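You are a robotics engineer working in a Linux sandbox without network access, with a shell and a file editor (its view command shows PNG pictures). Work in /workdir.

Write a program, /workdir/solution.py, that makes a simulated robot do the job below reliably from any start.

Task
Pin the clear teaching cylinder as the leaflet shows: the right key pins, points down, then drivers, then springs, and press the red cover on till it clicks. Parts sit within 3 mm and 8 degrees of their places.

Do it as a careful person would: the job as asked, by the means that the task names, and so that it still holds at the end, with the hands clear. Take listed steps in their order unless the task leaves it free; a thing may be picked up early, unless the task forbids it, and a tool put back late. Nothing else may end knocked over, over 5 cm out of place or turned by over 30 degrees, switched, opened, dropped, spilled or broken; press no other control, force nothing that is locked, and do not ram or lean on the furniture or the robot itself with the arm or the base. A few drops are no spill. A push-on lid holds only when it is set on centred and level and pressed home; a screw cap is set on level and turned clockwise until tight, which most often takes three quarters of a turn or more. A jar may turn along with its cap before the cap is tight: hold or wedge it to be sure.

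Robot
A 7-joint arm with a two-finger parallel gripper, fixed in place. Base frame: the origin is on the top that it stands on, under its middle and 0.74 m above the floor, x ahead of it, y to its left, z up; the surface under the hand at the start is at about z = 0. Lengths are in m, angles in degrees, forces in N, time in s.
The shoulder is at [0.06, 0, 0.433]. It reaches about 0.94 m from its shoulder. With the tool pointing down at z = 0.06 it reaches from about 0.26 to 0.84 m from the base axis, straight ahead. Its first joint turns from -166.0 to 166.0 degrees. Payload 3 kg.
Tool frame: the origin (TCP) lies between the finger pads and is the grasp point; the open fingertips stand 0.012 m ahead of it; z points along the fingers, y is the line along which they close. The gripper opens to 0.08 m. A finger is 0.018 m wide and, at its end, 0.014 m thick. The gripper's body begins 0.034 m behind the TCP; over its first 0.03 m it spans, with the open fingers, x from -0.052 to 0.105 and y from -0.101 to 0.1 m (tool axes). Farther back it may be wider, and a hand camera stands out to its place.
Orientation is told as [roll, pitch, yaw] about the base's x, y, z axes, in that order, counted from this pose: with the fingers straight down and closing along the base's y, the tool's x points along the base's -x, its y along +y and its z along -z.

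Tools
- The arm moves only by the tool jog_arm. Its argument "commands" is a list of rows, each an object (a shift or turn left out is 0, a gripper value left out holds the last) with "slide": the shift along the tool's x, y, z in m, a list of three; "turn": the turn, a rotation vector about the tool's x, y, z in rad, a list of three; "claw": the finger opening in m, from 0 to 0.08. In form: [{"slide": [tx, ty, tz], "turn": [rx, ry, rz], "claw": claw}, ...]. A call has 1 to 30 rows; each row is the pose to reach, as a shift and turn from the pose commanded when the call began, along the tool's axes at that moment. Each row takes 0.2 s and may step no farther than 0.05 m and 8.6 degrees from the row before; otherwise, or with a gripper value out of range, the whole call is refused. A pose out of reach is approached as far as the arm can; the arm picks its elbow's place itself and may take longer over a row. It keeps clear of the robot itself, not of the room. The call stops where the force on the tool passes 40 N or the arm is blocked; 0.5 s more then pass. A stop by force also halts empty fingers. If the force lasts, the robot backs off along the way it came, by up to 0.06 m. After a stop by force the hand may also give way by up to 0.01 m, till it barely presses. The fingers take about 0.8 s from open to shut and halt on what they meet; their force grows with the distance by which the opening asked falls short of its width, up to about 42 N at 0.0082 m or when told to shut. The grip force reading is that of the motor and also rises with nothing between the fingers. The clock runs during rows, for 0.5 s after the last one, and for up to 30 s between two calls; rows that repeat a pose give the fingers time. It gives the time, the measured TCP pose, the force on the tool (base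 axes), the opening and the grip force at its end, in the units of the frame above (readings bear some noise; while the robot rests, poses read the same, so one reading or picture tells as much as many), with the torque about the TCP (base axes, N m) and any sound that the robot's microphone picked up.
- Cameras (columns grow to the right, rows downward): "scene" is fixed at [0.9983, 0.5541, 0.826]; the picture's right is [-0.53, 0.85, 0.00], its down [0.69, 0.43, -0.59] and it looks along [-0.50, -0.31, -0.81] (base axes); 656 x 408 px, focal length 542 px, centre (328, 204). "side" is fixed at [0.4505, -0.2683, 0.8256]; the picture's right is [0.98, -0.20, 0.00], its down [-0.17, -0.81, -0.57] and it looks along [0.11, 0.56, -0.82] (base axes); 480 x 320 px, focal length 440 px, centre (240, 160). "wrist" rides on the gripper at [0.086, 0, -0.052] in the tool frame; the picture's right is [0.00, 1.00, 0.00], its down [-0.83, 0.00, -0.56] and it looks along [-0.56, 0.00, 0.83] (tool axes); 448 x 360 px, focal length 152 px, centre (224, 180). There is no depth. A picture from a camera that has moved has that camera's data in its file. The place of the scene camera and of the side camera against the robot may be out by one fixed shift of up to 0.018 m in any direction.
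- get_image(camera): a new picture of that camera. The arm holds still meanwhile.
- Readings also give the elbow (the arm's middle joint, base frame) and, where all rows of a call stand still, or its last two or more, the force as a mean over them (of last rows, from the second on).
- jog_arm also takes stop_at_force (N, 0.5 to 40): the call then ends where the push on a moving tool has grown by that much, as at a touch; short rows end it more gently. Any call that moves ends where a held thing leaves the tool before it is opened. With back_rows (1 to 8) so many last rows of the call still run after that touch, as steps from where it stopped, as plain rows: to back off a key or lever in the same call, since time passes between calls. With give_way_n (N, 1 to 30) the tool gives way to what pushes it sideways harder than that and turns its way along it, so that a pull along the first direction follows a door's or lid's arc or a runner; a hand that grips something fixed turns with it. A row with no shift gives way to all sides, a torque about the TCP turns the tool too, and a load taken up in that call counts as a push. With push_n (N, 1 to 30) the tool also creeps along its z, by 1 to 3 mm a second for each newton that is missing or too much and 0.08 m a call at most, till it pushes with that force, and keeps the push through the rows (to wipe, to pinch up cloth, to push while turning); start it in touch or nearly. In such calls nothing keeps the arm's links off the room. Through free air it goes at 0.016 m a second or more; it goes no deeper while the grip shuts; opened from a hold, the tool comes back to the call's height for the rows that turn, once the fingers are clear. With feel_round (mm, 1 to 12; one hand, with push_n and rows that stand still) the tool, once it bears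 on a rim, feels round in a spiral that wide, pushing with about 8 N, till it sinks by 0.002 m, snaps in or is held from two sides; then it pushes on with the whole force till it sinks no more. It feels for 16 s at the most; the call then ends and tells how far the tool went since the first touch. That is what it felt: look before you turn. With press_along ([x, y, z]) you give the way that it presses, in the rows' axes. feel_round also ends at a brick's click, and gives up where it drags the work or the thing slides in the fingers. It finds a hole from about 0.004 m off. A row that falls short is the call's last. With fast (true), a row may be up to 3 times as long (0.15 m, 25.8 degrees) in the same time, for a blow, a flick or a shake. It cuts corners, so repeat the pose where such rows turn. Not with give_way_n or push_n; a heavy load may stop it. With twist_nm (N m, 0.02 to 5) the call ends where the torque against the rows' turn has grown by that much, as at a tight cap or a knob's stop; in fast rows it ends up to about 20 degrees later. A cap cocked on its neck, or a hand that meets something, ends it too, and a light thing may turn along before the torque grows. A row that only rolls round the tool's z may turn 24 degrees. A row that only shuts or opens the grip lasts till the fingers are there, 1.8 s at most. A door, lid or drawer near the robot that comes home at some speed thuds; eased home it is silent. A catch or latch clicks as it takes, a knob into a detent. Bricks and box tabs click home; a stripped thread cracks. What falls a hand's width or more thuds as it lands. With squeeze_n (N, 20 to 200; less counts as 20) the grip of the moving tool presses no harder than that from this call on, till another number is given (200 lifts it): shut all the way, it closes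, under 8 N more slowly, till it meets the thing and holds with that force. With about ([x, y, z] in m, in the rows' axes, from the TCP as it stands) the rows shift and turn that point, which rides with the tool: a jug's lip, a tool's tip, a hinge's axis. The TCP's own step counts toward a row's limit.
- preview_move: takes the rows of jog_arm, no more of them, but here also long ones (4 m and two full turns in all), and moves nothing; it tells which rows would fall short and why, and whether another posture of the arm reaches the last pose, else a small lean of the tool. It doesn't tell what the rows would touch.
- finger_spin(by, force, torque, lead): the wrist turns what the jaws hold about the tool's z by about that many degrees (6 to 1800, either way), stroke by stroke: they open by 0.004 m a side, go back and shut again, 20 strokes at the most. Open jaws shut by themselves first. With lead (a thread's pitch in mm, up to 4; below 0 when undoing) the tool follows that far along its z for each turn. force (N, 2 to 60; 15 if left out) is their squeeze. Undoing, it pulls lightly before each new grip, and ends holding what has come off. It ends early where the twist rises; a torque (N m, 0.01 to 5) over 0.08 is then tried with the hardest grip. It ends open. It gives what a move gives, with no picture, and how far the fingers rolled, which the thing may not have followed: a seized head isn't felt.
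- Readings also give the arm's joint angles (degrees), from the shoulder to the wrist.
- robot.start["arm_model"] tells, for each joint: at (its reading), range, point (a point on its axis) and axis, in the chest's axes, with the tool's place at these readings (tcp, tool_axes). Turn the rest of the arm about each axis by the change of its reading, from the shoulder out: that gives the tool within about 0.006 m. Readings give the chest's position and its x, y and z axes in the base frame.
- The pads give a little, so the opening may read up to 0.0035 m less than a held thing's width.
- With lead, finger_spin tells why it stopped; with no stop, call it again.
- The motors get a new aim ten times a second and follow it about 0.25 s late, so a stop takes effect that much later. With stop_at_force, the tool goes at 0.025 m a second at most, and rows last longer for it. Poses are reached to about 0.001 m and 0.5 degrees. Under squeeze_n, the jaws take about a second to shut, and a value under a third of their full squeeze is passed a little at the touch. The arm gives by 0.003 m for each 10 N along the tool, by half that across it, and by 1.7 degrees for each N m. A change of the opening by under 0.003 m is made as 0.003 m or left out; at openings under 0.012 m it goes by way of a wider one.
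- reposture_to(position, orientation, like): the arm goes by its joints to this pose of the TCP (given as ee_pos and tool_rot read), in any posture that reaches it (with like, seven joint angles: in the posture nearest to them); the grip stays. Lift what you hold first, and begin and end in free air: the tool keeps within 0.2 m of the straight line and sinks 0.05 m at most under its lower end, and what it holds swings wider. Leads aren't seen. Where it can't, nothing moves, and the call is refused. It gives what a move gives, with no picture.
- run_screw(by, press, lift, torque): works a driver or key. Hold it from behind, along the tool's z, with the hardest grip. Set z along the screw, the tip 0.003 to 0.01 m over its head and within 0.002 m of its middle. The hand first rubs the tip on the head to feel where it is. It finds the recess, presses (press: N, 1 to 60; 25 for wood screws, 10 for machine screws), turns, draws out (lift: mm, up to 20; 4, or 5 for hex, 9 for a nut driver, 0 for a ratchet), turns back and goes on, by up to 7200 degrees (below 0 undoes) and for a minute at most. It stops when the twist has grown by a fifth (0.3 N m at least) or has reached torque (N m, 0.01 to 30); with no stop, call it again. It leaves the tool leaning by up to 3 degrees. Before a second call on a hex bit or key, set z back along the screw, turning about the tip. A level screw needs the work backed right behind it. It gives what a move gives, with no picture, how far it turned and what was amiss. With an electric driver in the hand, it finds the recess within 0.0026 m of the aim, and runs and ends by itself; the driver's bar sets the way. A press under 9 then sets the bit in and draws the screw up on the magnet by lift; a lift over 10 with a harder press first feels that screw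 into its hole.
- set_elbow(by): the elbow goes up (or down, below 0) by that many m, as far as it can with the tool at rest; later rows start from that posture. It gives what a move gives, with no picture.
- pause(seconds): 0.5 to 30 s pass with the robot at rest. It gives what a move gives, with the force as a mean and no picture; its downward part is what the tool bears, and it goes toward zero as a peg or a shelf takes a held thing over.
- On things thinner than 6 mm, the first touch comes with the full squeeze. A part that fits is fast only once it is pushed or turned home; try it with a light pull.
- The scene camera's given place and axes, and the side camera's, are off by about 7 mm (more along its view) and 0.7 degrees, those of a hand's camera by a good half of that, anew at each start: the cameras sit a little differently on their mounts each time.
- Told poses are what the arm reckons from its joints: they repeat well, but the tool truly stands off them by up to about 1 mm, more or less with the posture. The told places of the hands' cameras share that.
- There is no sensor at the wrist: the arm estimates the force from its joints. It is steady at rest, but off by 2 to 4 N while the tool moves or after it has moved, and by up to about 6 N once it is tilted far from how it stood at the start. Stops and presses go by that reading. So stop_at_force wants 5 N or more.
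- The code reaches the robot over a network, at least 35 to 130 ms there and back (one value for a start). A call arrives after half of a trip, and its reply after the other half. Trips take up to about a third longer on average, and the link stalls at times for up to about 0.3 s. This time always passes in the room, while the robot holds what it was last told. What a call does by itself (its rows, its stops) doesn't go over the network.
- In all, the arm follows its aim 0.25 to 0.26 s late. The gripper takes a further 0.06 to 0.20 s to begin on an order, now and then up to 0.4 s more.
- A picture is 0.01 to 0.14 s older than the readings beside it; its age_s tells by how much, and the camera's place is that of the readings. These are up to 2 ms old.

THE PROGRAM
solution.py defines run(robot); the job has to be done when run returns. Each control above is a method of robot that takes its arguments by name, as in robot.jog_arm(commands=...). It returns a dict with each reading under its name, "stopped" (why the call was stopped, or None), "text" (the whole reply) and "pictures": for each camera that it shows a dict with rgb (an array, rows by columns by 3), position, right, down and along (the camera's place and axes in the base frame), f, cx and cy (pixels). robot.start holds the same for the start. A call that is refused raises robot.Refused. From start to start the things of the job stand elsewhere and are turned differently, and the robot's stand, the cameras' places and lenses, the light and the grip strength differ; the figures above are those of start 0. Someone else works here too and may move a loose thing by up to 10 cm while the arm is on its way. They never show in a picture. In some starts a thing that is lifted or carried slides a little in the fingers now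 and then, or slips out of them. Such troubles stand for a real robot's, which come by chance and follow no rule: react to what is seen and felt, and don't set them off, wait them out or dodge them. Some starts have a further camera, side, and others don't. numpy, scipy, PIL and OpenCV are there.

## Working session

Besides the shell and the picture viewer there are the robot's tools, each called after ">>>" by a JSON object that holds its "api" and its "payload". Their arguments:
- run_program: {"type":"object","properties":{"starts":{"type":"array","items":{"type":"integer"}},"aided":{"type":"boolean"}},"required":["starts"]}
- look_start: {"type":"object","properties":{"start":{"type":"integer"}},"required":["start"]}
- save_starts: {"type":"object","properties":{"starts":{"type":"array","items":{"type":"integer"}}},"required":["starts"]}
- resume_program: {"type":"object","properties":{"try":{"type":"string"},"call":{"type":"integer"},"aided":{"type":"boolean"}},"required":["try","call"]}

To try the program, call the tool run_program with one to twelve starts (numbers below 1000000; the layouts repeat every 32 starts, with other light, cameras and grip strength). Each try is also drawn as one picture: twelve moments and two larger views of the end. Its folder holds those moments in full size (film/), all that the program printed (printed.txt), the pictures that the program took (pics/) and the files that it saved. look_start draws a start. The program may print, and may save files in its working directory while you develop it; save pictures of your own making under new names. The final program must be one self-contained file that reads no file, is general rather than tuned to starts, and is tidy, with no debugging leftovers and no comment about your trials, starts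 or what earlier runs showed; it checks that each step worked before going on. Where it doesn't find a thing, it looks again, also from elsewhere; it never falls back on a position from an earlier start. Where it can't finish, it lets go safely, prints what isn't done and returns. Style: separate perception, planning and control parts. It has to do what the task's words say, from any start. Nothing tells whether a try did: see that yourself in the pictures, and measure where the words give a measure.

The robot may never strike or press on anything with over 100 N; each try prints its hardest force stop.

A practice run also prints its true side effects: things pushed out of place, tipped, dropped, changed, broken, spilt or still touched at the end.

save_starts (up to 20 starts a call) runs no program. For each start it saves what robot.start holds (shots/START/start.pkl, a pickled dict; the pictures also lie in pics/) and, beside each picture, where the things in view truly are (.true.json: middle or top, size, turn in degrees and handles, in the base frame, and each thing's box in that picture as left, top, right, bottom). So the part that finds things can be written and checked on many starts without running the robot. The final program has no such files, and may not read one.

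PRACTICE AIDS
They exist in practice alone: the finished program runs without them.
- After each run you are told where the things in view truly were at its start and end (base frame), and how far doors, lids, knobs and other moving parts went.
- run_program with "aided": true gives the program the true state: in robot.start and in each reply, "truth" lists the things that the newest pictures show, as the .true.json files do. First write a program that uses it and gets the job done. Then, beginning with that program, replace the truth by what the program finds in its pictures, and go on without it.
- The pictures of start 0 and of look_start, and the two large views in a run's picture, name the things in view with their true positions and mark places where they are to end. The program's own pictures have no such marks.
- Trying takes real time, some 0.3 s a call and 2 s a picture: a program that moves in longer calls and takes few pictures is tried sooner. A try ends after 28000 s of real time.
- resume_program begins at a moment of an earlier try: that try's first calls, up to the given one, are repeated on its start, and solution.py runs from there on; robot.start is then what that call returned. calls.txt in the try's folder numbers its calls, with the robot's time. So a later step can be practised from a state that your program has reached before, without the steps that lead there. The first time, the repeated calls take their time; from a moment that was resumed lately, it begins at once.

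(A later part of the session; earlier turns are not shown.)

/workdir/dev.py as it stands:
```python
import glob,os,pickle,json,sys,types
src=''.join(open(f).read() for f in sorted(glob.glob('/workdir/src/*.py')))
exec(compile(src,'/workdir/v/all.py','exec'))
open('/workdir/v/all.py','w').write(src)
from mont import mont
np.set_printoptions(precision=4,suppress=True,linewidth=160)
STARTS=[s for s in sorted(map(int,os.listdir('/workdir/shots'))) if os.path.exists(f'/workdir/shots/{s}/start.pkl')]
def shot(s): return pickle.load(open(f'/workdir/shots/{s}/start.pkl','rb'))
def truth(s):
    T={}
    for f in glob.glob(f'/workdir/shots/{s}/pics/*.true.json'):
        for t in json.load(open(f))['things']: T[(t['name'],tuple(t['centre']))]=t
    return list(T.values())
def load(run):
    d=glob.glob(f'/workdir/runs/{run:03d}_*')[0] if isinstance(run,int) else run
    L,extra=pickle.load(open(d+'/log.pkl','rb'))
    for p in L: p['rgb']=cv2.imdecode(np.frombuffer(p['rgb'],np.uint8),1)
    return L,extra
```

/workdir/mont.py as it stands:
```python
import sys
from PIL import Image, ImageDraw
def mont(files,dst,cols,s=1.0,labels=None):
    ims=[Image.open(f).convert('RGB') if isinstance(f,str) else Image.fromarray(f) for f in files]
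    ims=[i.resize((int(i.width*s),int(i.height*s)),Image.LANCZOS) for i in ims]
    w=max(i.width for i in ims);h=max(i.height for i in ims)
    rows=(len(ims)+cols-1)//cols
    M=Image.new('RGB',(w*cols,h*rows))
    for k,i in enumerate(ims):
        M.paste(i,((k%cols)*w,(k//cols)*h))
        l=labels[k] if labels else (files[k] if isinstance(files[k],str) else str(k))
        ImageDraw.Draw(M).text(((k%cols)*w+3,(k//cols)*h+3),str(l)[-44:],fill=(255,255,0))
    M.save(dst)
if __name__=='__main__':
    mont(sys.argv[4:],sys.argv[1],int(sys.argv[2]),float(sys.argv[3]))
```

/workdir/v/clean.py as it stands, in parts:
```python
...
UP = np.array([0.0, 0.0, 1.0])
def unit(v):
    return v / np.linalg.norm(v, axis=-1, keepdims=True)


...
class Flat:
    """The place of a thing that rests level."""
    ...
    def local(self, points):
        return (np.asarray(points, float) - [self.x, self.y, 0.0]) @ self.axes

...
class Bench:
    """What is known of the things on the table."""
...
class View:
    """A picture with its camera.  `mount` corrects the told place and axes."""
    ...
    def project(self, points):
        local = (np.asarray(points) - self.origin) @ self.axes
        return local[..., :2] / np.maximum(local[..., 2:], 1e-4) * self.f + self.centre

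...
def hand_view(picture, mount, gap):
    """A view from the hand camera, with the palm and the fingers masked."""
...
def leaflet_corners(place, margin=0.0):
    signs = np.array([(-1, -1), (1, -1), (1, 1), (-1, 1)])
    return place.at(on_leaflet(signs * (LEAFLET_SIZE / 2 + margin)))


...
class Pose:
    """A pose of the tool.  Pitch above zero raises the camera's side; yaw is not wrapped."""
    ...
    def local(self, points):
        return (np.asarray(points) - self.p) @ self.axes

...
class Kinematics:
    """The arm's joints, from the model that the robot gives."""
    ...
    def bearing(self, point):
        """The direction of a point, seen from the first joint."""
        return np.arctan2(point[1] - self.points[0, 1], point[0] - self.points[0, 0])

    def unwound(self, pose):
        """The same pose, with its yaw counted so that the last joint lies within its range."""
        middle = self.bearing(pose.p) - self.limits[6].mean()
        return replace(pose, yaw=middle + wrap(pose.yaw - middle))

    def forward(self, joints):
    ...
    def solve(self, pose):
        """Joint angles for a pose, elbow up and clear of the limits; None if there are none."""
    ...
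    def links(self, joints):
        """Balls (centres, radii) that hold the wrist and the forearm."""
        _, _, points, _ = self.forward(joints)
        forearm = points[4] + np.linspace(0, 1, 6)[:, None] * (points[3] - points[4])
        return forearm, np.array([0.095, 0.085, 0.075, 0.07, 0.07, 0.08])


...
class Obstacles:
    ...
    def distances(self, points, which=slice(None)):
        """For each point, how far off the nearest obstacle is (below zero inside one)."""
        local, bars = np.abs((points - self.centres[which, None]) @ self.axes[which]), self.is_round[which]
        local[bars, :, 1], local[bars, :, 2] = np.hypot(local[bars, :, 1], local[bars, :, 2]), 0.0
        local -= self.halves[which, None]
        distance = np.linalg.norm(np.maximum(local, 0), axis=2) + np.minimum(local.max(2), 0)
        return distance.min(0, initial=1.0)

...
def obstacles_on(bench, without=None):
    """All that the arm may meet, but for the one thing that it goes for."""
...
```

```bash
cd /workdir && for s in 0 16 20; do echo == $s; sed -n '/red spring cover/,$p' runs/011_start$s/out.txt | grep -v -E "^(elbow|chest|joint|tool_rot|ft_t|finger|gripper|time|stopped|force|mean)" | sed -E "s/'name': 'red spring cover', //; s/'size[^]]*\], //; s/, 'box.*//; s/stopped in row.*/STOP/" | cut -c1-140; done; python3 - <<'E'
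from dev import *
ims=[];lab=[]
for s in(0,16,20):
    L,E=load(f'runs/011_start{s}')
    for p in L:
        if p['cam']=='wrist' and (p['tag'].startswith('cover') or p['tag']=='end') and 'pre' not in p['tag']: ims.append(p['rgb'][:310,50:400]);lab.append(f"{s} {p['tag']}")
mont(ims,'v/a.png',7,.8,lab)
E
```

```text
== 0
{'centre': [0.629, 0.53, 0.008], 'yaw': 116.0, 'tilt': 0, 'foot_top_z': [0.0, 0.016]}
  go cover above True [-0.6  0.3 -0.2] [-0.4 -0.2 -0.1] 37.6 F [-0.5, -2.8, 0.7] gap 0.0464 [] None
  go cover pre True [ 0.6 -0.3 -0.5] [ 0.2 -0.3  0.3] 34.8 F [-0.1, -2.0, -0.2] gap 0.0464 [] None
  go  True [0.3 0.2 0.2] [ 0.1  0.2 -0.2] 33.8 F [-0.1, -2.1, -1.6] gap 0.0464 [] None
0.0323
  go cover lift True [ 0.1 -0.9  0.1] [ 0.1  0.2 -0.2] 38.8 F [1.0, -2.7, -0.1] gap 0.0323 [] None
  go cover hover True [-1.4  1.   0.3] [-0.3 -0.   0.2] 16.0 F [0.4, -0.8, -0.8] gap 0.0323 [] None
{'centre': [0.446, 0.355, 0.148], 'yaw': 45.0, 'tilt': 0, 'foot_top_z': [0.14, 0.156]}
  go cover down False [-0.8  0.9 12.5] [-0.3 -0.   0.2] 13.3 F [-0.5, -1.9, -0.3] gap 0.0323 [] STOP
[-0.00080095  0.00094293 -0.00349434]
{'centre': [0.446, 0.354, 0.132], 'yaw': 45.0, 'tilt': 3, 'foot_top_z': [0.12, 0.144]}
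  go cover set True [-0.  -0.8 -0.6] [-0.3 -0.   0.2] 22.9 F [-0.4, -1.9, -0.5] gap 0.0464 [] None
{'centre': [0.447, 0.354, 0.132], 'yaw': 45.0, 'tilt': 3, 'foot_top_z': [0.121, 0.144]}
  go cover over True [0.3 0.2 0.1] [ 0.1 -0.  -0.4] 22.6 F [1.0, -1.4, -1.0] gap 0.0 [] None
  go cover push False [ 0.5  1.  27.9] [ 0.1 -0.1 -0.4] 21.3 F [-1.5, -2.2, 0.6] gap 0.0 [] STOP
ee_pos: [0.447, 0.3551, 0.1529]
{'centre': [0.447, 0.355, 0.132], 'yaw': 45.0, 'tilt': 3, 'foot_top_z': [0.121, 0.144]}
  go  True [-0.1 -1.  -0.1] [ 0.1 -0.1  0.1] 22.4 F [-0.2, -1.8, -1.4] gap 0.0 [] None
  go cover push False [ 0.2  0.3 27.9] [0.1 0.  0.1] 21.2 F [-1.7, -2.3, 2.0] gap 0.0 [] STOP
ee_pos: [0.4467, 0.3544, 0.1529]
{'centre': [0.447, 0.355, 0.132], 'yaw': 45.0, 'tilt': 3, 'foot_top_z': [0.12, 0.144]}
  go  True [-0.  -1.4 -0.8] [ 0.1 -0.1  0.1] 22.2 F [0.3, -2.0, -0.2] gap 0.0 [] None
  go cover push False [-0.   0.3 27.6] [0.1 0.  0.1] 21.1 F [-0.8, -1.4, 3.6] gap 0.0 [] STOP
ee_pos: [0.4465, 0.3544, 0.1526]
{'centre': [0.448, 0.356, 0.132], 'yaw': 45.0, 'tilt': 4, 'foot_top_z': [0.12, 0.144]}
  go  True [-0.4 -0.9 -0.2] [-0.3  0.2  0.1] 22.7 F [-0.2, -2.0, 0.5] gap 0.0 [] None
  go cover push False [ 0.2  0.8 28. ] [-0.3  0.4  0.1] 21.5 F [-0.3, -2.1, -0.4] gap 0.0 [] STOP
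ee_pos: [0.4467, 0.3549, 0.153]
{'centre': [0.449, 0.357, 0.132], 'yaw': 45.0, 'tilt': 4, 'foot_top_z': [0.119, 0.144]}
  go  True [-0.3 -0.8 -0.8] [-0.  -0.4 -0.3] 22.2 F [-1.7, -1.6, 0.7] gap 0.0 [] None
  go end True [ 0.3  0.  -0.3] [ 0.2  0.2 -0.3] 22.0 F [0.3, -3.4, -1.4] gap 0.0 [] None
{'centre': [0.449, 0.357, 0.132], 'yaw': 45.0, 'tilt': 4, 'foot_top_z': [0.119, 0.144]}
== 16
{'centre': [0.721, 0.435, 0.008], 'yaw': 151.0, 'tilt': 0, 'foot_top_z': [0.0, 0.016]}
  go cover above True [-1.2  0.9 -0.5] [-0.1  0.2 -0.3] -18.2 F [1.7, 3.0, 2.2] gap 0.0463 [] None
  go cover pre True [-0.3 -0.5 -0.5] [ 0.1 -0.2 -0.2] -16.5 F [-0.3, 3.0, 0.4] gap 0.0463 [] None
  go  True [0.2 0.4 0.2] [-0.2 -0.2  0.3] -16.1 F [-0.6, 2.3, 1.1] gap 0.0463 [] None
0.0325
  go cover lift True [-0.3  0.2  0.4] [-0.3  0.2  0.2] -18.9 F [-0.2, 3.6, 1.6] gap 0.0325 [] None
  go cover hover True [ 0.6 -0.9 -0.6] [ 0.1  0.2 -0.5] 10.0 F [-2.2, 3.0, 3.1] gap 0.0325 [] None
{'centre': [0.515, 0.282, 0.148], 'yaw': -135.0, 'tilt': 0, 'foot_top_z': [0.139, 0.156]}
  go cover down False [ 0.3 -0.7 12.9] [-0.1  0.2 -0. ] 6.7 F [-1.5, 2.7, 0.8] gap 0.0325 [] STOP
[ 0.00025535 -0.00074602 -0.00309011]
{'centre': [0.515, 0.282, 0.133], 'yaw': -135.0, 'tilt': 0, 'foot_top_z': [0.124, 0.142]}
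  go cover set True [ 0.9 -0.4  0.6] [ 0.1 -0.3  0.1] 21.7 F [-1.4, 3.0, 3.2] gap 0.0463 [] None
{'centre': [0.516, 0.282, 0.129], 'yaw': -135.0, 'tilt': 0, 'foot_top_z': [0.121, 0.137]}
  go cover over True [-0.4  0.2  0.4] [-0.1  0.2 -0. ] 24.5 F [-3.1, 3.4, 3.9] gap 0.0 [] None
  go cover push False [ 0.2  0.5 24.5] [-0.1  0.3 -0. ] 23.1 F [-0.7, 2.1, 4.5] gap 0.0 [] STOP
ee_pos: [0.5149, 0.283, 0.1495]
stops so far: 1, the hardest at 40 N
{'centre': [0.516, 0.282, 0.129], 'yaw': -135.0, 'tilt': 0, 'foot_top_z': [0.121, 0.137]}
  go  True [-0.1 -0.1  0.1] [ 0.1 -0.2 -0. ] 25.0 F [0.1, 3.2, 2.2] gap 0.0 [] None
  go cover push False [ 0.1 -0.  24.6] [ 0.1 -0.2 -0. ] 23.6 F [-2.0, 2.6, 2.9] gap 0.0 [] STOP
ee_pos: [0.5148, 0.2825, 0.1496]
stops so far: 1, the hardest at 40 N
{'centre': [0.516, 0.283, 0.129], 'yaw': -135.0, 'tilt': 0, 'foot_top_z': [0.121, 0.137]}
  go  True [-0.3 -0.4  0. ] [ 0.1 -0.2 -0. ] 25.3 F [0.6, 1.2, 2.6] gap 0.0 [] None
  go cover push False [ 0.4  0.1 24.6] [-0.1  0.2 -0. ] 23.7 F [-1.2, 0.3, 4.8] gap 0.0 ['heard: snap'] STOP
ee_pos: [0.5151, 0.2826, 0.1496]
heard: snap
stops so far: 1, the hardest at 40 N
{'centre': [0.516, 0.282, 0.129], 'yaw': -135.0, 'tilt': 0, 'foot_top_z': [0.121, 0.137]}
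  go  True [-0.6 -0.3 -0.7] [ 0.1 -0.1 -0. ] 25.6 F [0.3, 3.6, 1.7] gap 0.0 [] None
  go cover push False [ 0.4  0.1 24.6] [ 0.1 -0.1  0.1] 24.3 F [-1.3, 1.3, 4.5] gap 0.0 [] STOP
ee_pos: [0.5151, 0.2826, 0.1496]
stops so far: 1, the hardest at 40 N
{'centre': [0.516, 0.282, 0.129], 'yaw': -135.0, 'tilt': 0, 'foot_top_z': [0.121, 0.137]}
  go  True [-0.2 -0.1 -0.9] [-0.2  0.3  0.1] 25.6 F [0.5, 1.5, 2.6] gap 0.0 [] None
  go end True [0.1 0.3 0.5] [ 0.1 -0.2 -0. ] 22.3 F [0.5, 3.2, 1.5] gap 0.0 [] None
{'centre': [0.516, 0.282, 0.129], 'yaw': -135.0, 'tilt': 0, 'foot_top_z': [0.121, 0.137]}
== 20
{'centre': [0.243, 0.319, 0.008], 'yaw': -113.0, 'tilt': 0, 'foot_top_z': [0.0, 0.016]}
  go cover above True [-0.5 -0.4 -1. ] [ 0.2  0.1 -0.1] -18.2 F [-0.6, -0.9, 0.8] gap 0.046 [] None
  go cover pre True [-0.5  0.  -0.2] [-0.2  0.  -0.1] 6.6 F [-0.2, -1.2, 1.1] gap 0.046 [] None
  go  True [0.6 0.3 0.4] [ 0.1 -0.3 -0.1] 12.1 F [-0.7, -0.2, 1.1] gap 0.046 [] None
0.0325
  go cover lift True [-0.6  0.4  0.1] [ 0.   0.1 -0.1] -36.4 F [0.6, -0.5, -0.7] gap 0.0325 [] None
  go cover hover True [ 0.6 -0.6 -0.2] [ 0.1 -0.2  0.2] -41.1 F [0.5, -0.6, 0.4] gap 0.0325 [] None
{'centre': [0.537, 0.163, 0.148], 'yaw': 180.0, 'tilt': 0, 'foot_top_z': [0.14, 0.156]}
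  go cover down False [-0.  -0.5 16. ] [ 0.1 -0.3  0.2] -39.0 F [-0.1, -0.4, 1.6] gap 0.0325 [] STOP
[-4.27078534e-05 -5.05569604e-04  4.09608743e-06]
{'centre': [0.536, 0.163, 0.136], 'yaw': 180.0, 'tilt': 0, 'foot_top_z': [0.128, 0.144]}
  go cover set True [-0.  -0.8 -0.1] [-0.4  0.  -0.3] -47.4 F [0.3, -0.9, -1.0] gap 0.0464 [] None
{'centre': [0.537, 0.158, 0.135], 'yaw': -179.0, 'tilt': 21, 'foot_top_z': [0.117, 0.152]}
  go cover over True [-0.3  0.5  0.1] [ 0.1 -0.2  0.2] -41.4 F [0.5, -0.5, 1.0] gap 0.0 [] None
  go cover push False [ 0.   0.2 31.5] [ 0.1 -0.2  0.2] -40.9 F [-0.7, -0.2, 2.3] gap 0.0 [] STOP
ee_pos: [0.536, 0.1638, 0.1565]
hardest press of base, trunk or arm so far: 125 N
stops so far: 7, the hardest at 40 N
{'centre': [0.54, 0.152, 0.136], 'yaw': -174.0, 'tilt': 2, 'foot_top_z': [0.127, 0.144]}
  go  True [ 0.1  0.2 -0.6] [ 0.3  0.2 -0.3] -42.3 F [0.1, -0.6, 0.3] gap 0.0 ['heard: thud'] None
  go cover push False [-0.2 -0.4 15.5] [-0.1  0.1 -0.3] -37.7 F [-1.1, -0.7, 1.4] gap 0.0 [] STOP
ee_pos: [0.5358, 0.1632, 0.1405]
hardest press of base, trunk or arm so far: 125 N
stops so far: 7, the hardest at 40 N
{'centre': [0.554, 0.04, 0.008], 'yaw': -171.0, 'tilt': 0, 'foot_top_z': [0.0, 0.016]}
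  go  True [ 0.  -0.  -0.3] [-0.1  0.1  0.3] -41.4 F [-1.6, 0.6, 0.1] gap 0.0 [] None
  go cover push False [ 0.6  0.7 15.4] [ 0.   0.  -0.1] -36.9 F [-1.2, -0.8, 1.1] gap 0.0 [] STOP
ee_pos: [0.5366, 0.1643, 0.1404]
hardest press of base, trunk or arm so far: 125 N
stops so far: 8, the hardest at 43 N
{'centre': [0.554, 0.04, 0.008], 'yaw': -171.0, 'tilt': 0, 'foot_top_z': [0.0, 0.016]}
  go  True [-0.1  0.2 -0.4] [ 0.   0.  -0.1] -40.5 F [-0.7, -0.6, -0.7] gap 0.0 [] None
  go cover push False [ 0.  -0.6 15.2] [ 0.   0.  -0.1] -36.1 F [-0.9, -1.5, -0.2] gap 0.0 [] STOP
ee_pos: [0.536, 0.163, 0.1402]
hardest press of base, trunk or arm so far: 125 N
stops so far: 9, the hardest at 43 N
{'centre': [0.554, 0.04, 0.008], 'yaw': -171.0, 'tilt': 0, 'foot_top_z': [0.0, 0.016]}
  go  True [-0.4 -0.5 -0.2] [-0.1  0.  -0.1] -39.7 F [0.7, -1.0, 0.3] gap 0.0 [] None
  go end True [-0.1 -0.1  0.4] [-0.  -0.1 -0.1] -45.3 F [-0.7, 0.3, 0.3] gap 0.0 [] None
{'centre': [0.554, 0.04, 0.008], 'yaw': -171.0, 'tilt': 0, 'foot_top_z': [0.0, 0.016]}
```

View /workdir/v/a.png

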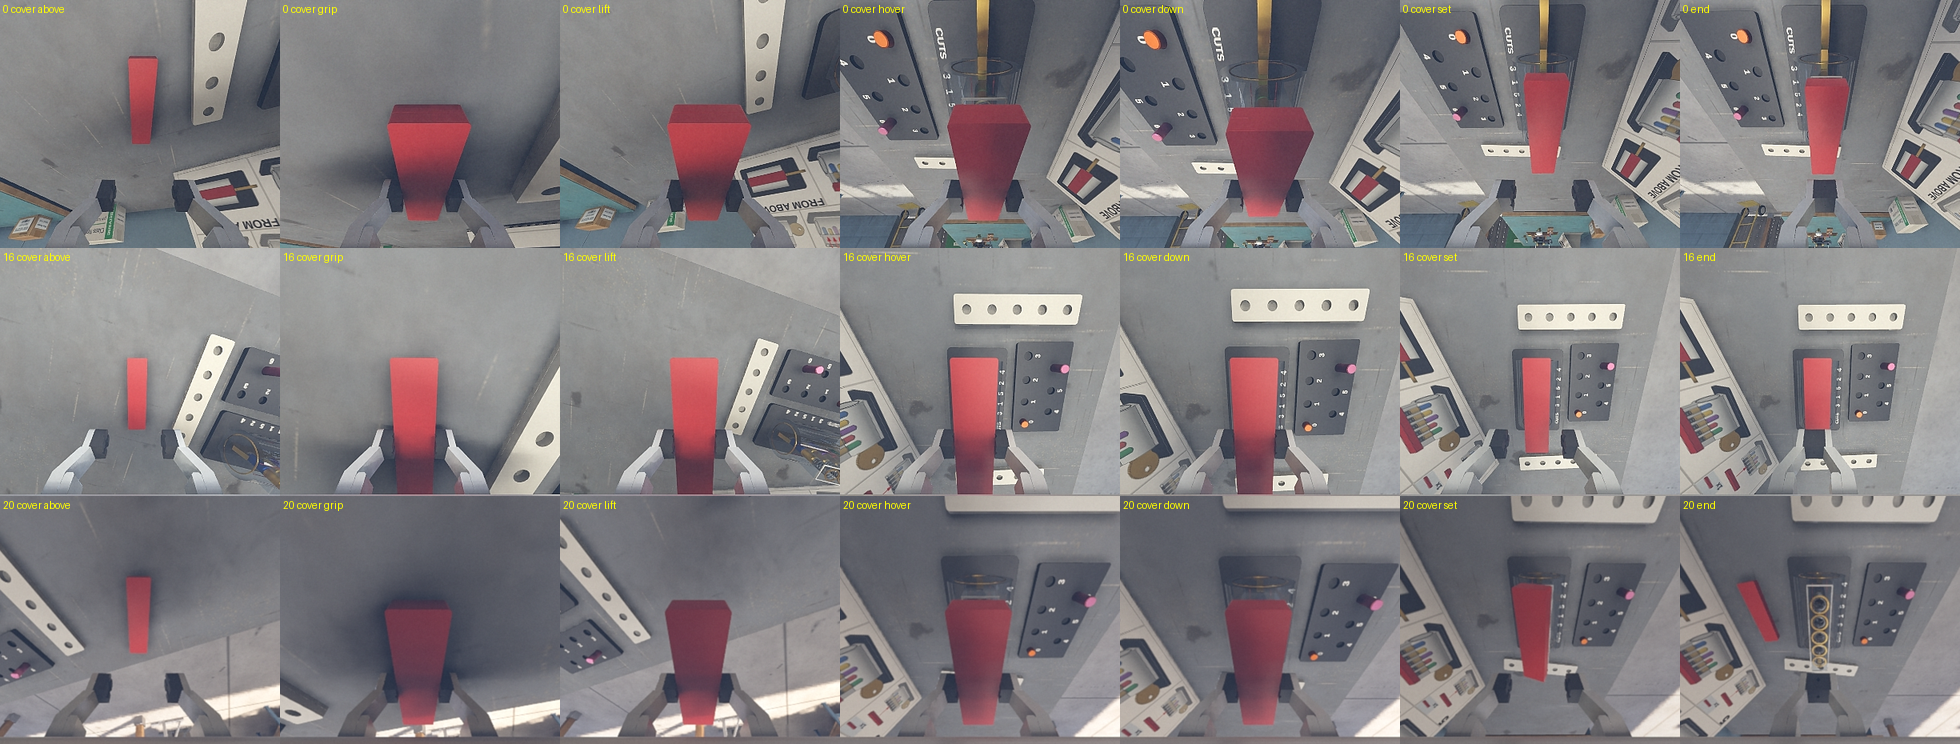

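```bash
cd /workdir && cat > devlog.py <<'E'


# ---- dev only ----
import pickle,re
LOG=[]
class Spy:
    def __init__(s,r):
        s._r=r; s.start=r.start; s.Refused=r.Refused; s.last=r.start; s.truth=r.start.get('truth'); s.tag=''; s.n=0
        s.f=open('spy.txt','w'); s.hard=''
    def __getattr__(s,n):
        f=getattr(s._r,n)
        def call(**kw):
            s.n+=1
            r=f(**kw)
            if r.get('truth') is not None: s.truth=r['truth']
            if n=='get_image':
                p=dict(r['pictures'][kw['camera']]); p.update(cam=kw['camera'],truth=r.get('truth'),tag=s.tag,call=s.n,**{k:s.last.get(k) for k in('ee_pos','tool_rot','finger_gap','time','joint angles')})
                LOG.append(p); print(s.n,'img',len(LOG)-1,s.tag,file=s.f,flush=True)
            elif 'ee_pos' in r:
                s.last=r
                x=[l for l in r['text'].split('\n') if not re.match('time|ee_pos|tool_rot|force|ft_t|finger_gap|gripper_f|joint|elbow|chest|mean f|hardest|stops so',l)]
                h=' '.join(l for l in r['text'].split('\n') if re.match('hardest|stops so',l))
                if h!=s.hard: x.append('HARD '+h); s.hard=h
                print(s.n,n[:3],s.tag,r['time'],r['ee_pos'],r['tool_rot'],r['force'],r['finger_gap'],r['joint angles'],{k:v for k,v in kw.items() if k not in('commands','press_along')} or '',*[l[:90] for l in x],file=s.f,flush=True)
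            return r
        return call
def save_log(extra=None):
    for p in LOG:
        if not isinstance(p['rgb'],bytes): p['rgb']=cv2.imencode('.png',p['rgb'])[1].tobytes()
    pickle.dump((LOG,extra),open('log.pkl','wb'))
E
cp body.py body_a2.py; grep -v -E "^  (true|cyl|gap|open)" runs/011_start20/out.txt | sed -n '/^9 driver/,/cover above/p' | cut -c1-135; python3 - <<'E'
from dev import *
L,E=load('runs/011_start20')
for p in L:
    if p['cam']=='wrist' and re.match(r'(pre|hover|in|above) 1[0-4]',p['tag']) if (re:=__import__('re')) else 0: print(p['tag'],p['time'],p['ee_pos'],p['tool_rot'],p['joint angles'])
E
```

```text
9 driver [0.705 0.088 0.015] True [98.  0.] 0.028
  go above 9 True [-0.3  0.6 -0.1] [ 0.2  0.1 -0.2] 19.7 F [-0.4, 0.0, -1.8] gap 0.0283 [] None
  go pre 9 True [-0.8  0.2 -0.7] [-0.3 -0.1 -0.1] 15.1 F [-0.1, -1.0, 1.1] gap 0.0283 [] None
  go down 9 True [0.  0.1 0.2] [ 0.2  0.2 -0.1] 13.7 F [-0.2, -0.3, 1.2] gap 0.0283 [] None
  go lift 9 True [ 0.6 -0.6 -0.1] [ 0.  -0.3  0.4] 20.2 F [0.2, 0.5, -0.3] gap 0.0135 [] None
  go hover 9 True [-0.2 -0.1  0.1] [-0.1  0.1  0. ] 20.9 F [0.0, -0.5, -0.3] gap 0.0135 [] None
  go near True [ 0.  -0.5  0.4] [-0.   0.1  0. ] 19.7 F [0.2, -0.9, -0.1] gap 0.0135 [] None
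  go in 9 False [ 0.3 -0.4  8.2] [-0.1  0.1  0. ] 19.2 F [-0.1, -0.8, 0.3] gap 0.0135 [] stopped in row 4: the force on the tool change
  feel [-1.1  1.3 -0.4] 4.3 stopped in row 3: it sank and bears again, or is held from two sides; the commanded pose is now the measure
  go after 9 True [ 0.2  0.1 -0.1] [ 0.  -0.  -0.1] 23.7 F [0.0, 0.2, 0.7] gap 0.0215 [] None
10 spring [0.365 0.362 0.007] False [87. 37.] 0.028
  go above 10 True [0.5 0.5 0.1] [-0.   0.1  0.2] 23.8 F [0.0, -0.7, -0.2] gap 0.0283 [] None
  go pre 10 True [ 0.1 -0.3  0. ] [ 0.2 -0.1  0.1] 14.6 F [-0.2, -0.6, -0.7] gap 0.0283 [] None
MOVED Part(kind='spring', centre=array([0.44 , 0.364, 0.007]), axis=array([0.06975647, 0.99756405, 0.        ]))
  go  True [ 0.9 -0.4 -0.2] [ 0.  -0.1 -0.2] 19.1 F [-0.2, -0.8, -1.6] gap 0.0283 [] None
10 spring [0.44  0.364 0.007] False [86. 37.] 0.028
  go above 10 True [ 0.3  0.4 -0.8] [-0.2  0.4  0.3] 22.4 F [-0.6, -1.9, 1.3] gap 0.0283 [] None
  go pre 10 True [-0.   0.6 -0.7] [-0.  -0.1 -0.1] 12.1 F [0.0, -1.1, -1.2] gap 0.0283 [] None
  go down 10 True [ 0.1 -0.3  0.8] [-0.  -0.2 -0.1] 11.3 F [-0.1, -0.6, -0.4] gap 0.0283 [] None
  go lift 10 True [-0.6  0.4  0.1] [0.2 0.2 0.1] 15.0 F [1.0, -0.3, -1.0] gap 0.0129 [] None
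  go hover 10 False [-3.7 10.6 20.5] [-0.3  2.4 -0.6] 61.1 F [1.1, 0.6, 1.2] gap 0.0129 [] stopped in row 14: the arm was blocked (fore
  go near False [-1.8  4.4  7.3] [-0.5  0.4 -0.2] 57.9 F [1.0, -0.4, 0.6] gap 0.0129 [] stopped in row 2: the arm was blocked (forearm 
  go in 10 True [-0.6  0.1 -0.1] [-0.1  0.4  0.1] 56.3 F [-1.9, 1.8, 1.5] gap 0.0129 [] None
  go after 10 True [-0.5  0.   0.3] [-0.2 -0.   0.3] 60.2 F [-0.9, -0.8, 1.2] gap 0.0209 [] None
11 spring [0.267 0.2   0.012] True [45.  7.] 0.028
  go above 11 True [ 0.7  0.3 -0.9] [ 0.1 -0.4  0.2] -18.1 F [0.4, -1.1, 0.3] gap 0.0279 [] None
  go pre 11 True [-0.  -0.5  1. ] [-0.3  0.1 -0.1] 8.2 F [-0.3, 0.2, 0.0] gap 0.0279 [] None
  go down 11 True [-0.1  0.3  0.3] [ 0.2  0.3 -0.1] 10.2 F [-0.1, -0.8, 0.7] gap 0.0279 [] None
  go lift 11 True [-0.8 -0.5 -0.3] [-0.3 -0.1 -0.2] -38.5 F [0.5, -0.1, -0.7] gap 0.0135 [] None
  go hover 11 True [ 0.7 -1.3  1.1] [0.3 0.3 0.3] -28.3 F [-0.2, -1.4, 0.1] gap 0.0135 [] None
  go near True [-0.4  0.6  0.2] [ 0.1 -0.2  0.3] -26.7 F [-1.2, -0.2, 0.4] gap 0.0135 [] None
  go in 11 True [-0.2 -0.  -0. ] [ 0.  -0.3 -0.2] -25.4 F [-2.3, 3.1, 1.8] gap 0.0135 [] None
  go after 11 True [ 0.4  0.1 -0.3] [0.4 0.1 0.4] -28.9 F [-1.7, 0.6, 0.3] gap 0.0215 [] None
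12 spring [0.385 0.23  0.016] True [105.   0.] 0.028
  go above 12 True [-1.2 -0.9  0.1] [-0.1  0.1  0. ] -14.8 F [-0.1, -1.4, -1.5] gap 0.0283 [] None
  go pre 12 True [-0.3  1.2  0.6] [ 0.   0.  -0.1] 1.3 F [1.1, -1.5, 2.2] gap 0.0283 [] None
  go down 12 True [ 1.  -0.4 -0.2] [-0.  -0.1 -0.1] 3.6 F [0.3, -1.3, 1.3] gap 0.0283 [] None
  go lift 12 True [-0.4 -0.1 -0.1] [-0.  -0.1 -0.1] -23.1 F [-1.3, -0.7, -1.0] gap 0.0135 [] None
  go hover 12 True [ 0.5 -0.   0.2] [ 0.2 -0.2 -0.1] -23.5 F [-0.1, -1.1, 0.8] gap 0.0135 [] None
  go near True [-0.1 -0.4  0.2] [-0.3 -0.   0.4] -22.7 F [0.0, -0.1, 1.2] gap 0.0135 [] None
  go in 12 False [-0.2  0.1  8.3] [-0.2 -0.   0.4] -22.2 F [-0.8, -0.5, 0.7] gap 0.0135 [] stopped in row 5: the force on the tool chan
  feel [-1.1  1.3 -0.6] 4.4 stopped in row 3: it sank and bears again, or is held from two sides; the commanded pose is now the measure
  go after 12 True [-0.6 -0.6 -0.2] [-0.   0.1 -0. ] -24.9 F [-0.1, -0.8, -1.2] gap 0.0215 [] None
13 spring [0.36  0.061 0.012] True [37.  7.] 0.028
  go above 13 True [ 1.   0.5 -0.2] [0.  0.  0.1] -33.6 F [0.3, -0.8, 0.2] gap 0.0283 [] None
  go pre 13 True [-0.6  0.2  0.1] [ 0.  -0.3 -0.3] 0.8 F [-0.2, 0.0, 0.1] gap 0.0283 [] None
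  go down 13 True [-0.4  0.  -0.2] [-0.2  0.4  0.2] 5.4 F [-0.6, 0.7, -0.3] gap 0.0283 [] None
  go lift 13 True [-0.3  0.   0. ] [-0.2 -0.4 -0.1] -66.1 F [0.7, -0.8, -1.2] gap 0.0135 [] None
  go hover 13 True [ 0.4 -0.7 -1.4] [-0.   0.6  0. ] -33.9 F [0.2, -1.1, 0.4] gap 0.0135 [] None
  go near True [ 0.2 -0.   0.8] [ 0.2 -0.4  0. ] -31.8 F [-0.6, -0.5, 0.4] gap 0.0135 [] None
  go in 13 True [-0.2  0.8  0.5] [-0.1  0.1  0. ] -30.5 F [-1.5, 0.0, -0.8] gap 0.0135 [] None
  go after 13 True [-0.2 -0.8 -0.7] [-0.1  0.1  0. ] -35.4 F [-0.4, -1.1, -1.0] gap 0.0215 [] None
14 spring [0.466 0.016 0.012] True [30.  0.] 0.028
  go above 14 True [-0.3  0.2  0.6] [-0.2 -0.1  0.1] -37.8 F [-0.6, -0.2, -0.1] gap 0.0283 [] None
  go pre 14 True [-0.4 -0.1 -0.3] [ 0.4  0.1 -0. ] -13.7 F [-1.0, -0.1, 0.8] gap 0.0283 [] None
  go down 14 False [0.7 0.3 8.9] [ 0.3  0.1 -0.2] -10.2 F [0.1, -0.4, -0.3] gap 0.0283 [] stopped in row 6: the force on the tool chang
  go lift 14 True [-0.7 -0.1  0. ] [-0.2  0.1 -0.1] -46.5 F [-0.2, 0.6, -0.2] gap 0.0129 [] None
  go hover 14 True [ 1.1 -0.  -0.2] [0.3 0.3 0.3] -28.5 F [-1.2, -1.3, 0.3] gap 0.0129 [] None
  go near True [0.1 0.1 0.2] [ 0.1 -0.2  0.1] -26.4 F [0.0, -0.4, -0.2] gap 0.0129 [] None
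  go in 14 False [-0.5  0.5 16.7] [ 0.1 -0.2  0.1] -25.6 F [-0.9, -0.6, 2.2] gap 0.0129 [] stopped in row 4: the force on the tool chan
  feel [ 0.2  1.7 -0.4] 4.4 stopped in row 3: it sank and bears again, or is held from two sides; the commanded pose is now the measure
  go after 14 True [ 0.2 -0.6 -0.2] [-0.2 -0.   0.2] -28.8 F [-1.8, -0.1, -0.1] gap 0.0209 [] None
{'name': 'red spring cover', 'centre': [0.243, 0.319, 0.008], 'size': [0.131, 0.033, 0.016], 'yaw': -113.0, 'tilt': 0, 'foot_top_z': [0
  go cover above True [-0.5 -0.4 -1. ] [ 0.2  0.1 -0.1] -18.2 F [-0.6, -0.9, 0.8] gap 0.046 [] None
above 10 256.1 [0.37, 0.4484, 0.1601] [0.0, 0.1, 86.8] [29.5, 29.7, 23.8, 126.4, -25.1, 28.4, -14.0]
pre 10 258.7 [0.3656, 0.3721, 0.047] [-0.3, 36.9, 86.9] [41.8, 49.4, 14.6, 108.0, -34.3, 62.4, -5.6]
above 10 262.1 [0.4463, 0.4502, 0.1592] [0.2, 0.4, 85.7] [26.4, 35.3, 22.4, 115.9, -23.6, 33.6, -20.6]
pre 10 264.8 [0.4407, 0.375, 0.0463] [0.1, 36.9, 86.1] [39.6, 54.3, 12.1, 96.7, -33.8, 66.5, -12.6]
hover 10 274.3 [0.5741, 0.1638, 0.1825] [-0.4, -50.8, 91.4] [-57.1, 55.8, 61.1, 131.1, 9.2, 23.3, -107.4]
in 10 279.3 [0.5772, 0.1533, 0.1438] [0.2, -52.8, 90.3] [-54.2, 59.2, 56.3, 128.0, 14.5, 23.6, -115.3]
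above 11 285.3 [0.3285, 0.2611, 0.1591] [-0.1, -0.4, 44.8] [66.8, 11.0, -18.1, 159.3, 18.4, 10.4, -13.8]
pre 11 287.5 [0.2673, 0.1998, 0.054] [0.3, 7.1, 45.1] [44.9, 31.4, 8.2, 159.6, 40.2, -4.9, -32.9]
hover 11 295.5 [0.5571, 0.1629, 0.1643] [-0.3, 7.6, 90.2] [49.8, 27.9, -28.3, 130.2, 12.4, 28.1, -77.2]
in 11 298.9 [0.5565, 0.1644, 0.1425] [0.0, 7.0, 90.7] [47.3, 30.8, -25.4, 129.5, 14.4, 25.9, -79.0]
above 12 303.2 [0.3615, 0.3122, 0.1601] [0.1, 0.1, 105.0] [63.7, 16.3, -14.8, 148.5, 14.6, 16.3, -69.6]
pre 12 305.4 [0.3847, 0.2312, 0.0566] [0.0, 0.0, 105.1] [40.0, 34.0, 1.3, 147.3, 28.0, -1.5, -92.1]
hover 12 312.7 [0.5373, 0.1631, 0.162] [-0.2, -0.3, 90.4] [45.5, 24.7, -23.5, 135.0, 24.7, 23.9, -89.2]
in 12 319.7 [0.5356, 0.1642, 0.1406] [-0.3, 0.4, 90.3] [43.9, 27.8, -21.2, 134.2, 25.9, 21.5, -89.6]
above 13 324.5 [0.4292, 0.1139, 0.1598] [0.0, 0.0, 37.4] [58.4, 14.5, -33.6, 155.8, 33.8, 14.5, -44.7]
pre 13 327.0 [0.3598, 0.0615, 0.0531] [0.0, 6.7, 37.8] [25.1, 32.7, 0.8, 155.2, 54.1, -2.2, -66.0]
hover 13 334.8 [0.5151, 0.1631, 0.1614] [0.0, 8.0, 90.4] [58.7, 25.5, -33.9, 137.5, 15.9, 25.4, -78.1]
in 13 338.3 [0.5144, 0.164, 0.1431] [0.1, 7.5, 90.4] [55.8, 28.0, -30.5, 136.8, 18.6, 23.2, -79.9]
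above 14 343.3 [0.5402, 0.0592, 0.1606] [0.2, -0.1, 29.9] [50.1, 27.1, -37.8, 137.3, 39.9, 26.1, -51.3]
pre 14 345.6 [0.4656, 0.0159, 0.0517] [-0.4, 0.1, 30.0] [28.7, 37.9, -13.7, 139.8, 69.1, 8.6, -81.1]
hover 14 353.6 [0.4955, 0.1635, 0.1706] [-0.3, 0.3, 90.1] [53.2, 19.7, -28.5, 142.6, 24.9, 21.6, -87.3]
in 14 360.3 [0.4927, 0.1638, 0.1404] [0.2, 0.0, 90.2] [48.5, 24.3, -22.7, 141.4, 30.1, 18.6, -91.4]
```

View /workdir/runs/011_start20/film.png

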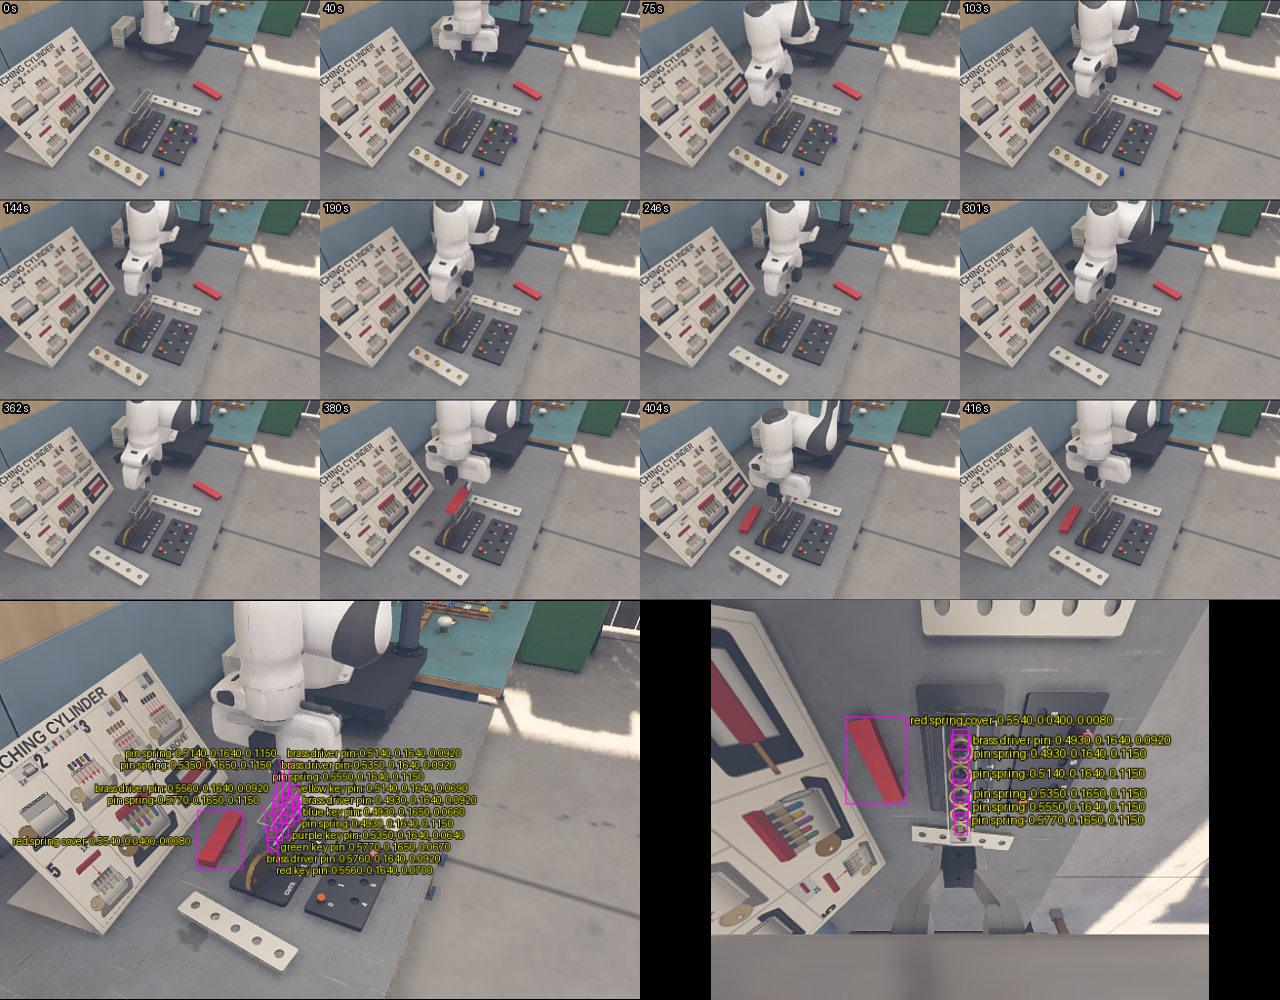

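```bash
cd /workdir && grep "blocked" runs/011_start20/out.txt | cut -c100-400; cat > t9.py <<'E'
from dev import *
def swivel(K,q):
    tcp,tool,P,A=K.forward(q);S,E,W=P[1],P[3],P[5]
    n=unit(W-S);up=unit(UP-n*(n@UP));e=E-S
    return np.degrees(np.arctan2(e@np.cross(up,n),e@up)),P
for s in(0,16,20,21):
    L,E=load(f'runs/011_start{s}');K=Kinematics(shot(s));c=Flat(*E['cyl']);B=Bench(c,Flat(*E['leaflet']));O=obstacles_on(B);o=[]
    for p in L:
        if p['cam']!='wrist' or p['tag'].split()[0] not in('cal','pre','hover','cover','in') : continue
        q=np.radians(p['joint angles']);sw,P=swivel(K,q);r,pi,y=np.radians(p['tool_rot'])
        pose=K.unwound(Pose(np.array(p['ee_pos']),y,pi,r));q2=K.solve(pose);sw2=np.nan if q2 is None else swivel(K,q2)[0]
        ce,ra=K.links(q);d=O.distances(ce)-ra
        o.append('%s:%d/%.0f(y%d p%d)'%(p['tag'][:2],sw,sw2,np.degrees(K.bearing(pose.p)-pose.yaw),round(np.degrees(pi))))
        if d.min()<.03: print('  CLOSE',s,p['tag'],d.round(3),sw)
    print(s,' '.join(o[:8]+o[8::4]))
print(K.points,K.axes,K.tcp,np.degrees(K.zero))
E
python3 t9.py
```

```text
in row 14: the arm was blocked (forearm on something outside); the commanded pose is now the measured one
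row 2: the arm was blocked (forearm on something outside); the commanded pose is now the measured one
0 ca:0/0(y91 p0) ca:-4/0(y0 p0) ca:-10/-0(y-88 p0) ca:-18/-0(y-179 p0) ca:-2/-0(y-10 p0) ca:-5/0(y-15 p0) ca:-9/-0(y-6 p0) ca:-10/-0(y5 p0) pr:-17/0(y-102 p0) ho:-14/0(y-92 p0) in:-15/-0(y-92 p0) pr:-4/-0(y-28 p0) ho:-10/3(y-92 p15) in:-15/2(y-92 p7) pr:-2/2(y-17 p7) ho:-27/0(y-92 p0) in:-22/-0(y-92 p0) pr:-22/0(y-28 p0) ho:-17/3(y-91 p15) in:-23/0(y-91 p0) co:-35/-2(y-73 p-10)
  CLOSE 16 cover grip [0.021 0.032 0.077 0.119 0.158 0.137] 16.958292800529993
16 ca:7/-0(y88 p0) ca:2/0(y0 p0) ca:-3/-0(y-91 p0) ca:-9/0(y-180 p0) ca:0/-0(y-14 p0) ca:2/-0(y-16 p0) ca:1/-0(y-6 p0) ca:0/-0(y5 p0) pr:-13/-2(y-110 p-7) ho:-10/-1(y-103 p-7) in:-6/0(y-102 p0) pr:0/-0(y-53 p0) ho:-4/-0(y-103 p0) in:-3/0(y-103 p0) pr:-4/0(y-30 p0) ho:4/2(y-102 p7) in:17/-9(y75 p68) pr:19/-0(y-26 p0) ho:4/-0(y-102 p0) in:6/-0(y-102 p0) co:16/5(y-117 p20)
  CLOSE 20 cover grip [0.027 0.109 0.194 0.276 0.354 0.422] -9.914452392307494
20 ca:3/0(y90 p0) ca:0/-0(y1 p0) ca:-4/-0(y-88 p0) ca:-9/-0(y-178 p0) ca:2/-0(y4 p0) ca:0/-0(y16 p0) ca:0/-0(y21 p0) ca:0/-0(y2 p0) pr:3/-0(y107 p0) ho:-12/-2(y-71 p-7) in:-7/-0(y-70 p0) pr:-10/0(y-26 p0) ho:-9/-0(y-72 p0) in:-8/-0(y-72 p0) pr:-24/-0(y-176 p0) ho:-7/0(y-69 p0) ho:-47/-9(y-73 p-51) in:12/2(y-72 p7) pr:0/4(y-26 p7) ho:9/0(y-69 p0) co:-9/0(y-6 p0) co:18/-0(y18 p0)
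21 ca:4/-0(y90 p0) ca:-2/0(y0 p0) ca:-9/-0(y-89 p0) ca:-18/0(y-179 p0) ca:-1/0(y-9 p0) ca:-3/0(y-15 p0) ca:-5/0(y-7 p0) ca:-6/0(y3 p0) pr:6/-0(y81 p0) ho:-11/0(y-92 p0) in:-12/-0(y-92 p0) pr:-2/0(y-30 p0) ho:-10/0(y-92 p0) in:-11/0(y-92 p0) pr:0/-0(y54 p0) pr:-3/-0(y-62 p0) ho:-11/0(y-92 p0) in:-13/-0(y-92 p0) pr:-30/0(y-168 p0) ho:-19/-2(y-92 p-7)
[[ 0.0599  0.0001  0.4329]
 [ 0.0599  0.0001  0.4329]
 [-0.006  -0.0592  0.7362]
 [ 0.0508 -0.0041  0.7594]
 [ 0.3014  0.2349  0.574 ]
 [ 0.3014  0.2349  0.574 ]
 [ 0.3652  0.2954  0.467 ]] [[ 0.      0.      1.    ]
 [-0.6688  0.7434  0.    ]
 [-0.2087 -0.1877  0.9598]
 [-0.6941  0.7198 -0.0101]
 [ 0.5537  0.5248 -0.6465]
 [-0.688   0.7257 -0.0001]
 [-0.0002 -0.0003 -1.    ]] [0.3652 0.2954 0.367 ] [ 41.97 -16.3    2.07 146.57   0.76  49.74  43.46]
```

```bash
cd /workdir && cat > t10.py <<'E'
from dev import *
s=20;L,E=load(f'runs/011_start{s}');K=Kinematics(shot(s));c=Flat(*E['cyl']);B=Bench(c,Flat(*E['leaflet']));O=obstacles_on(B)
print(E['leaflet'],leaflet_corners(B.leaflet))
for p in L:
    if p['tag'] in('hover 10','in 10'):
        q=np.radians(p['joint angles']);ce,ra=K.links(q);print(ce,O.distances(ce));print(c.local(ce))
        v=hand_view(p,E['mount'],.014)
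ims=[p['rgb'] for p in L if p['tag'] in('hover 10','in 10')]
sc=shot(s)['pictures']['scene'];v=View(sc);im=sc['rgb'].copy()
cv2.polylines(im,[v.project(leaflet_corners(B.leaflet)).astype(np.int32)],True,(0,255,0))
for x in v.project(ce): cv2.circle(im,tuple(x.astype(int)),3,(255,0,0))
mont([im]+ims+([shot(s)['pictures']['side']['rgb']] if 'side' in shot(s)['pictures'] else []),'v/a.png',2,1.1)
E
python3 t10.py
```

```text
(np.float64(0.5247244275622756), np.float64(-0.09787412063567937), np.float64(3.27297907537612)) [[ 0.7329 -0.0704  0.    ]
 [ 0.3165 -0.1254  0.    ]
 [ 0.336  -0.2726  0.2572]
 [ 0.7524 -0.2176  0.2572]]
[[ 0.4925  0.0179  0.3335]
 [ 0.449  -0.0255  0.3823]
 [ 0.4054 -0.0689  0.4312]
 [ 0.3618 -0.1123  0.48  ]
 [ 0.3182 -0.1558  0.5289]
 [ 0.2747 -0.1992  0.5777]] [0.2447 0.2599 0.2568 0.2678 0.2917 0.3288]
[[0.0441 0.1463 0.3335]
 [0.0877 0.1897 0.3823]
 [0.1314 0.2331 0.4312]
 [0.175  0.2764 0.48  ]
 [0.2186 0.3198 0.5289]
 [0.2622 0.3632 0.5777]]
[[ 0.4992  0.0108  0.2994]
 [ 0.4569 -0.0312  0.3506]
 [ 0.4147 -0.0732  0.4019]
 [ 0.3725 -0.1152  0.4531]
 [ 0.3303 -0.1572  0.5043]
 [ 0.288  -0.1992  0.5556]] [0.2213 0.2382 0.2341 0.2438 0.2682 0.3055]
[[0.0375 0.1535 0.2994]
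 [0.0798 0.1954 0.3506]
 [0.122  0.2374 0.4019]
 [0.1643 0.2793 0.4531]
 [0.2066 0.3213 0.5043]
 [0.2489 0.3632 0.5556]]
```

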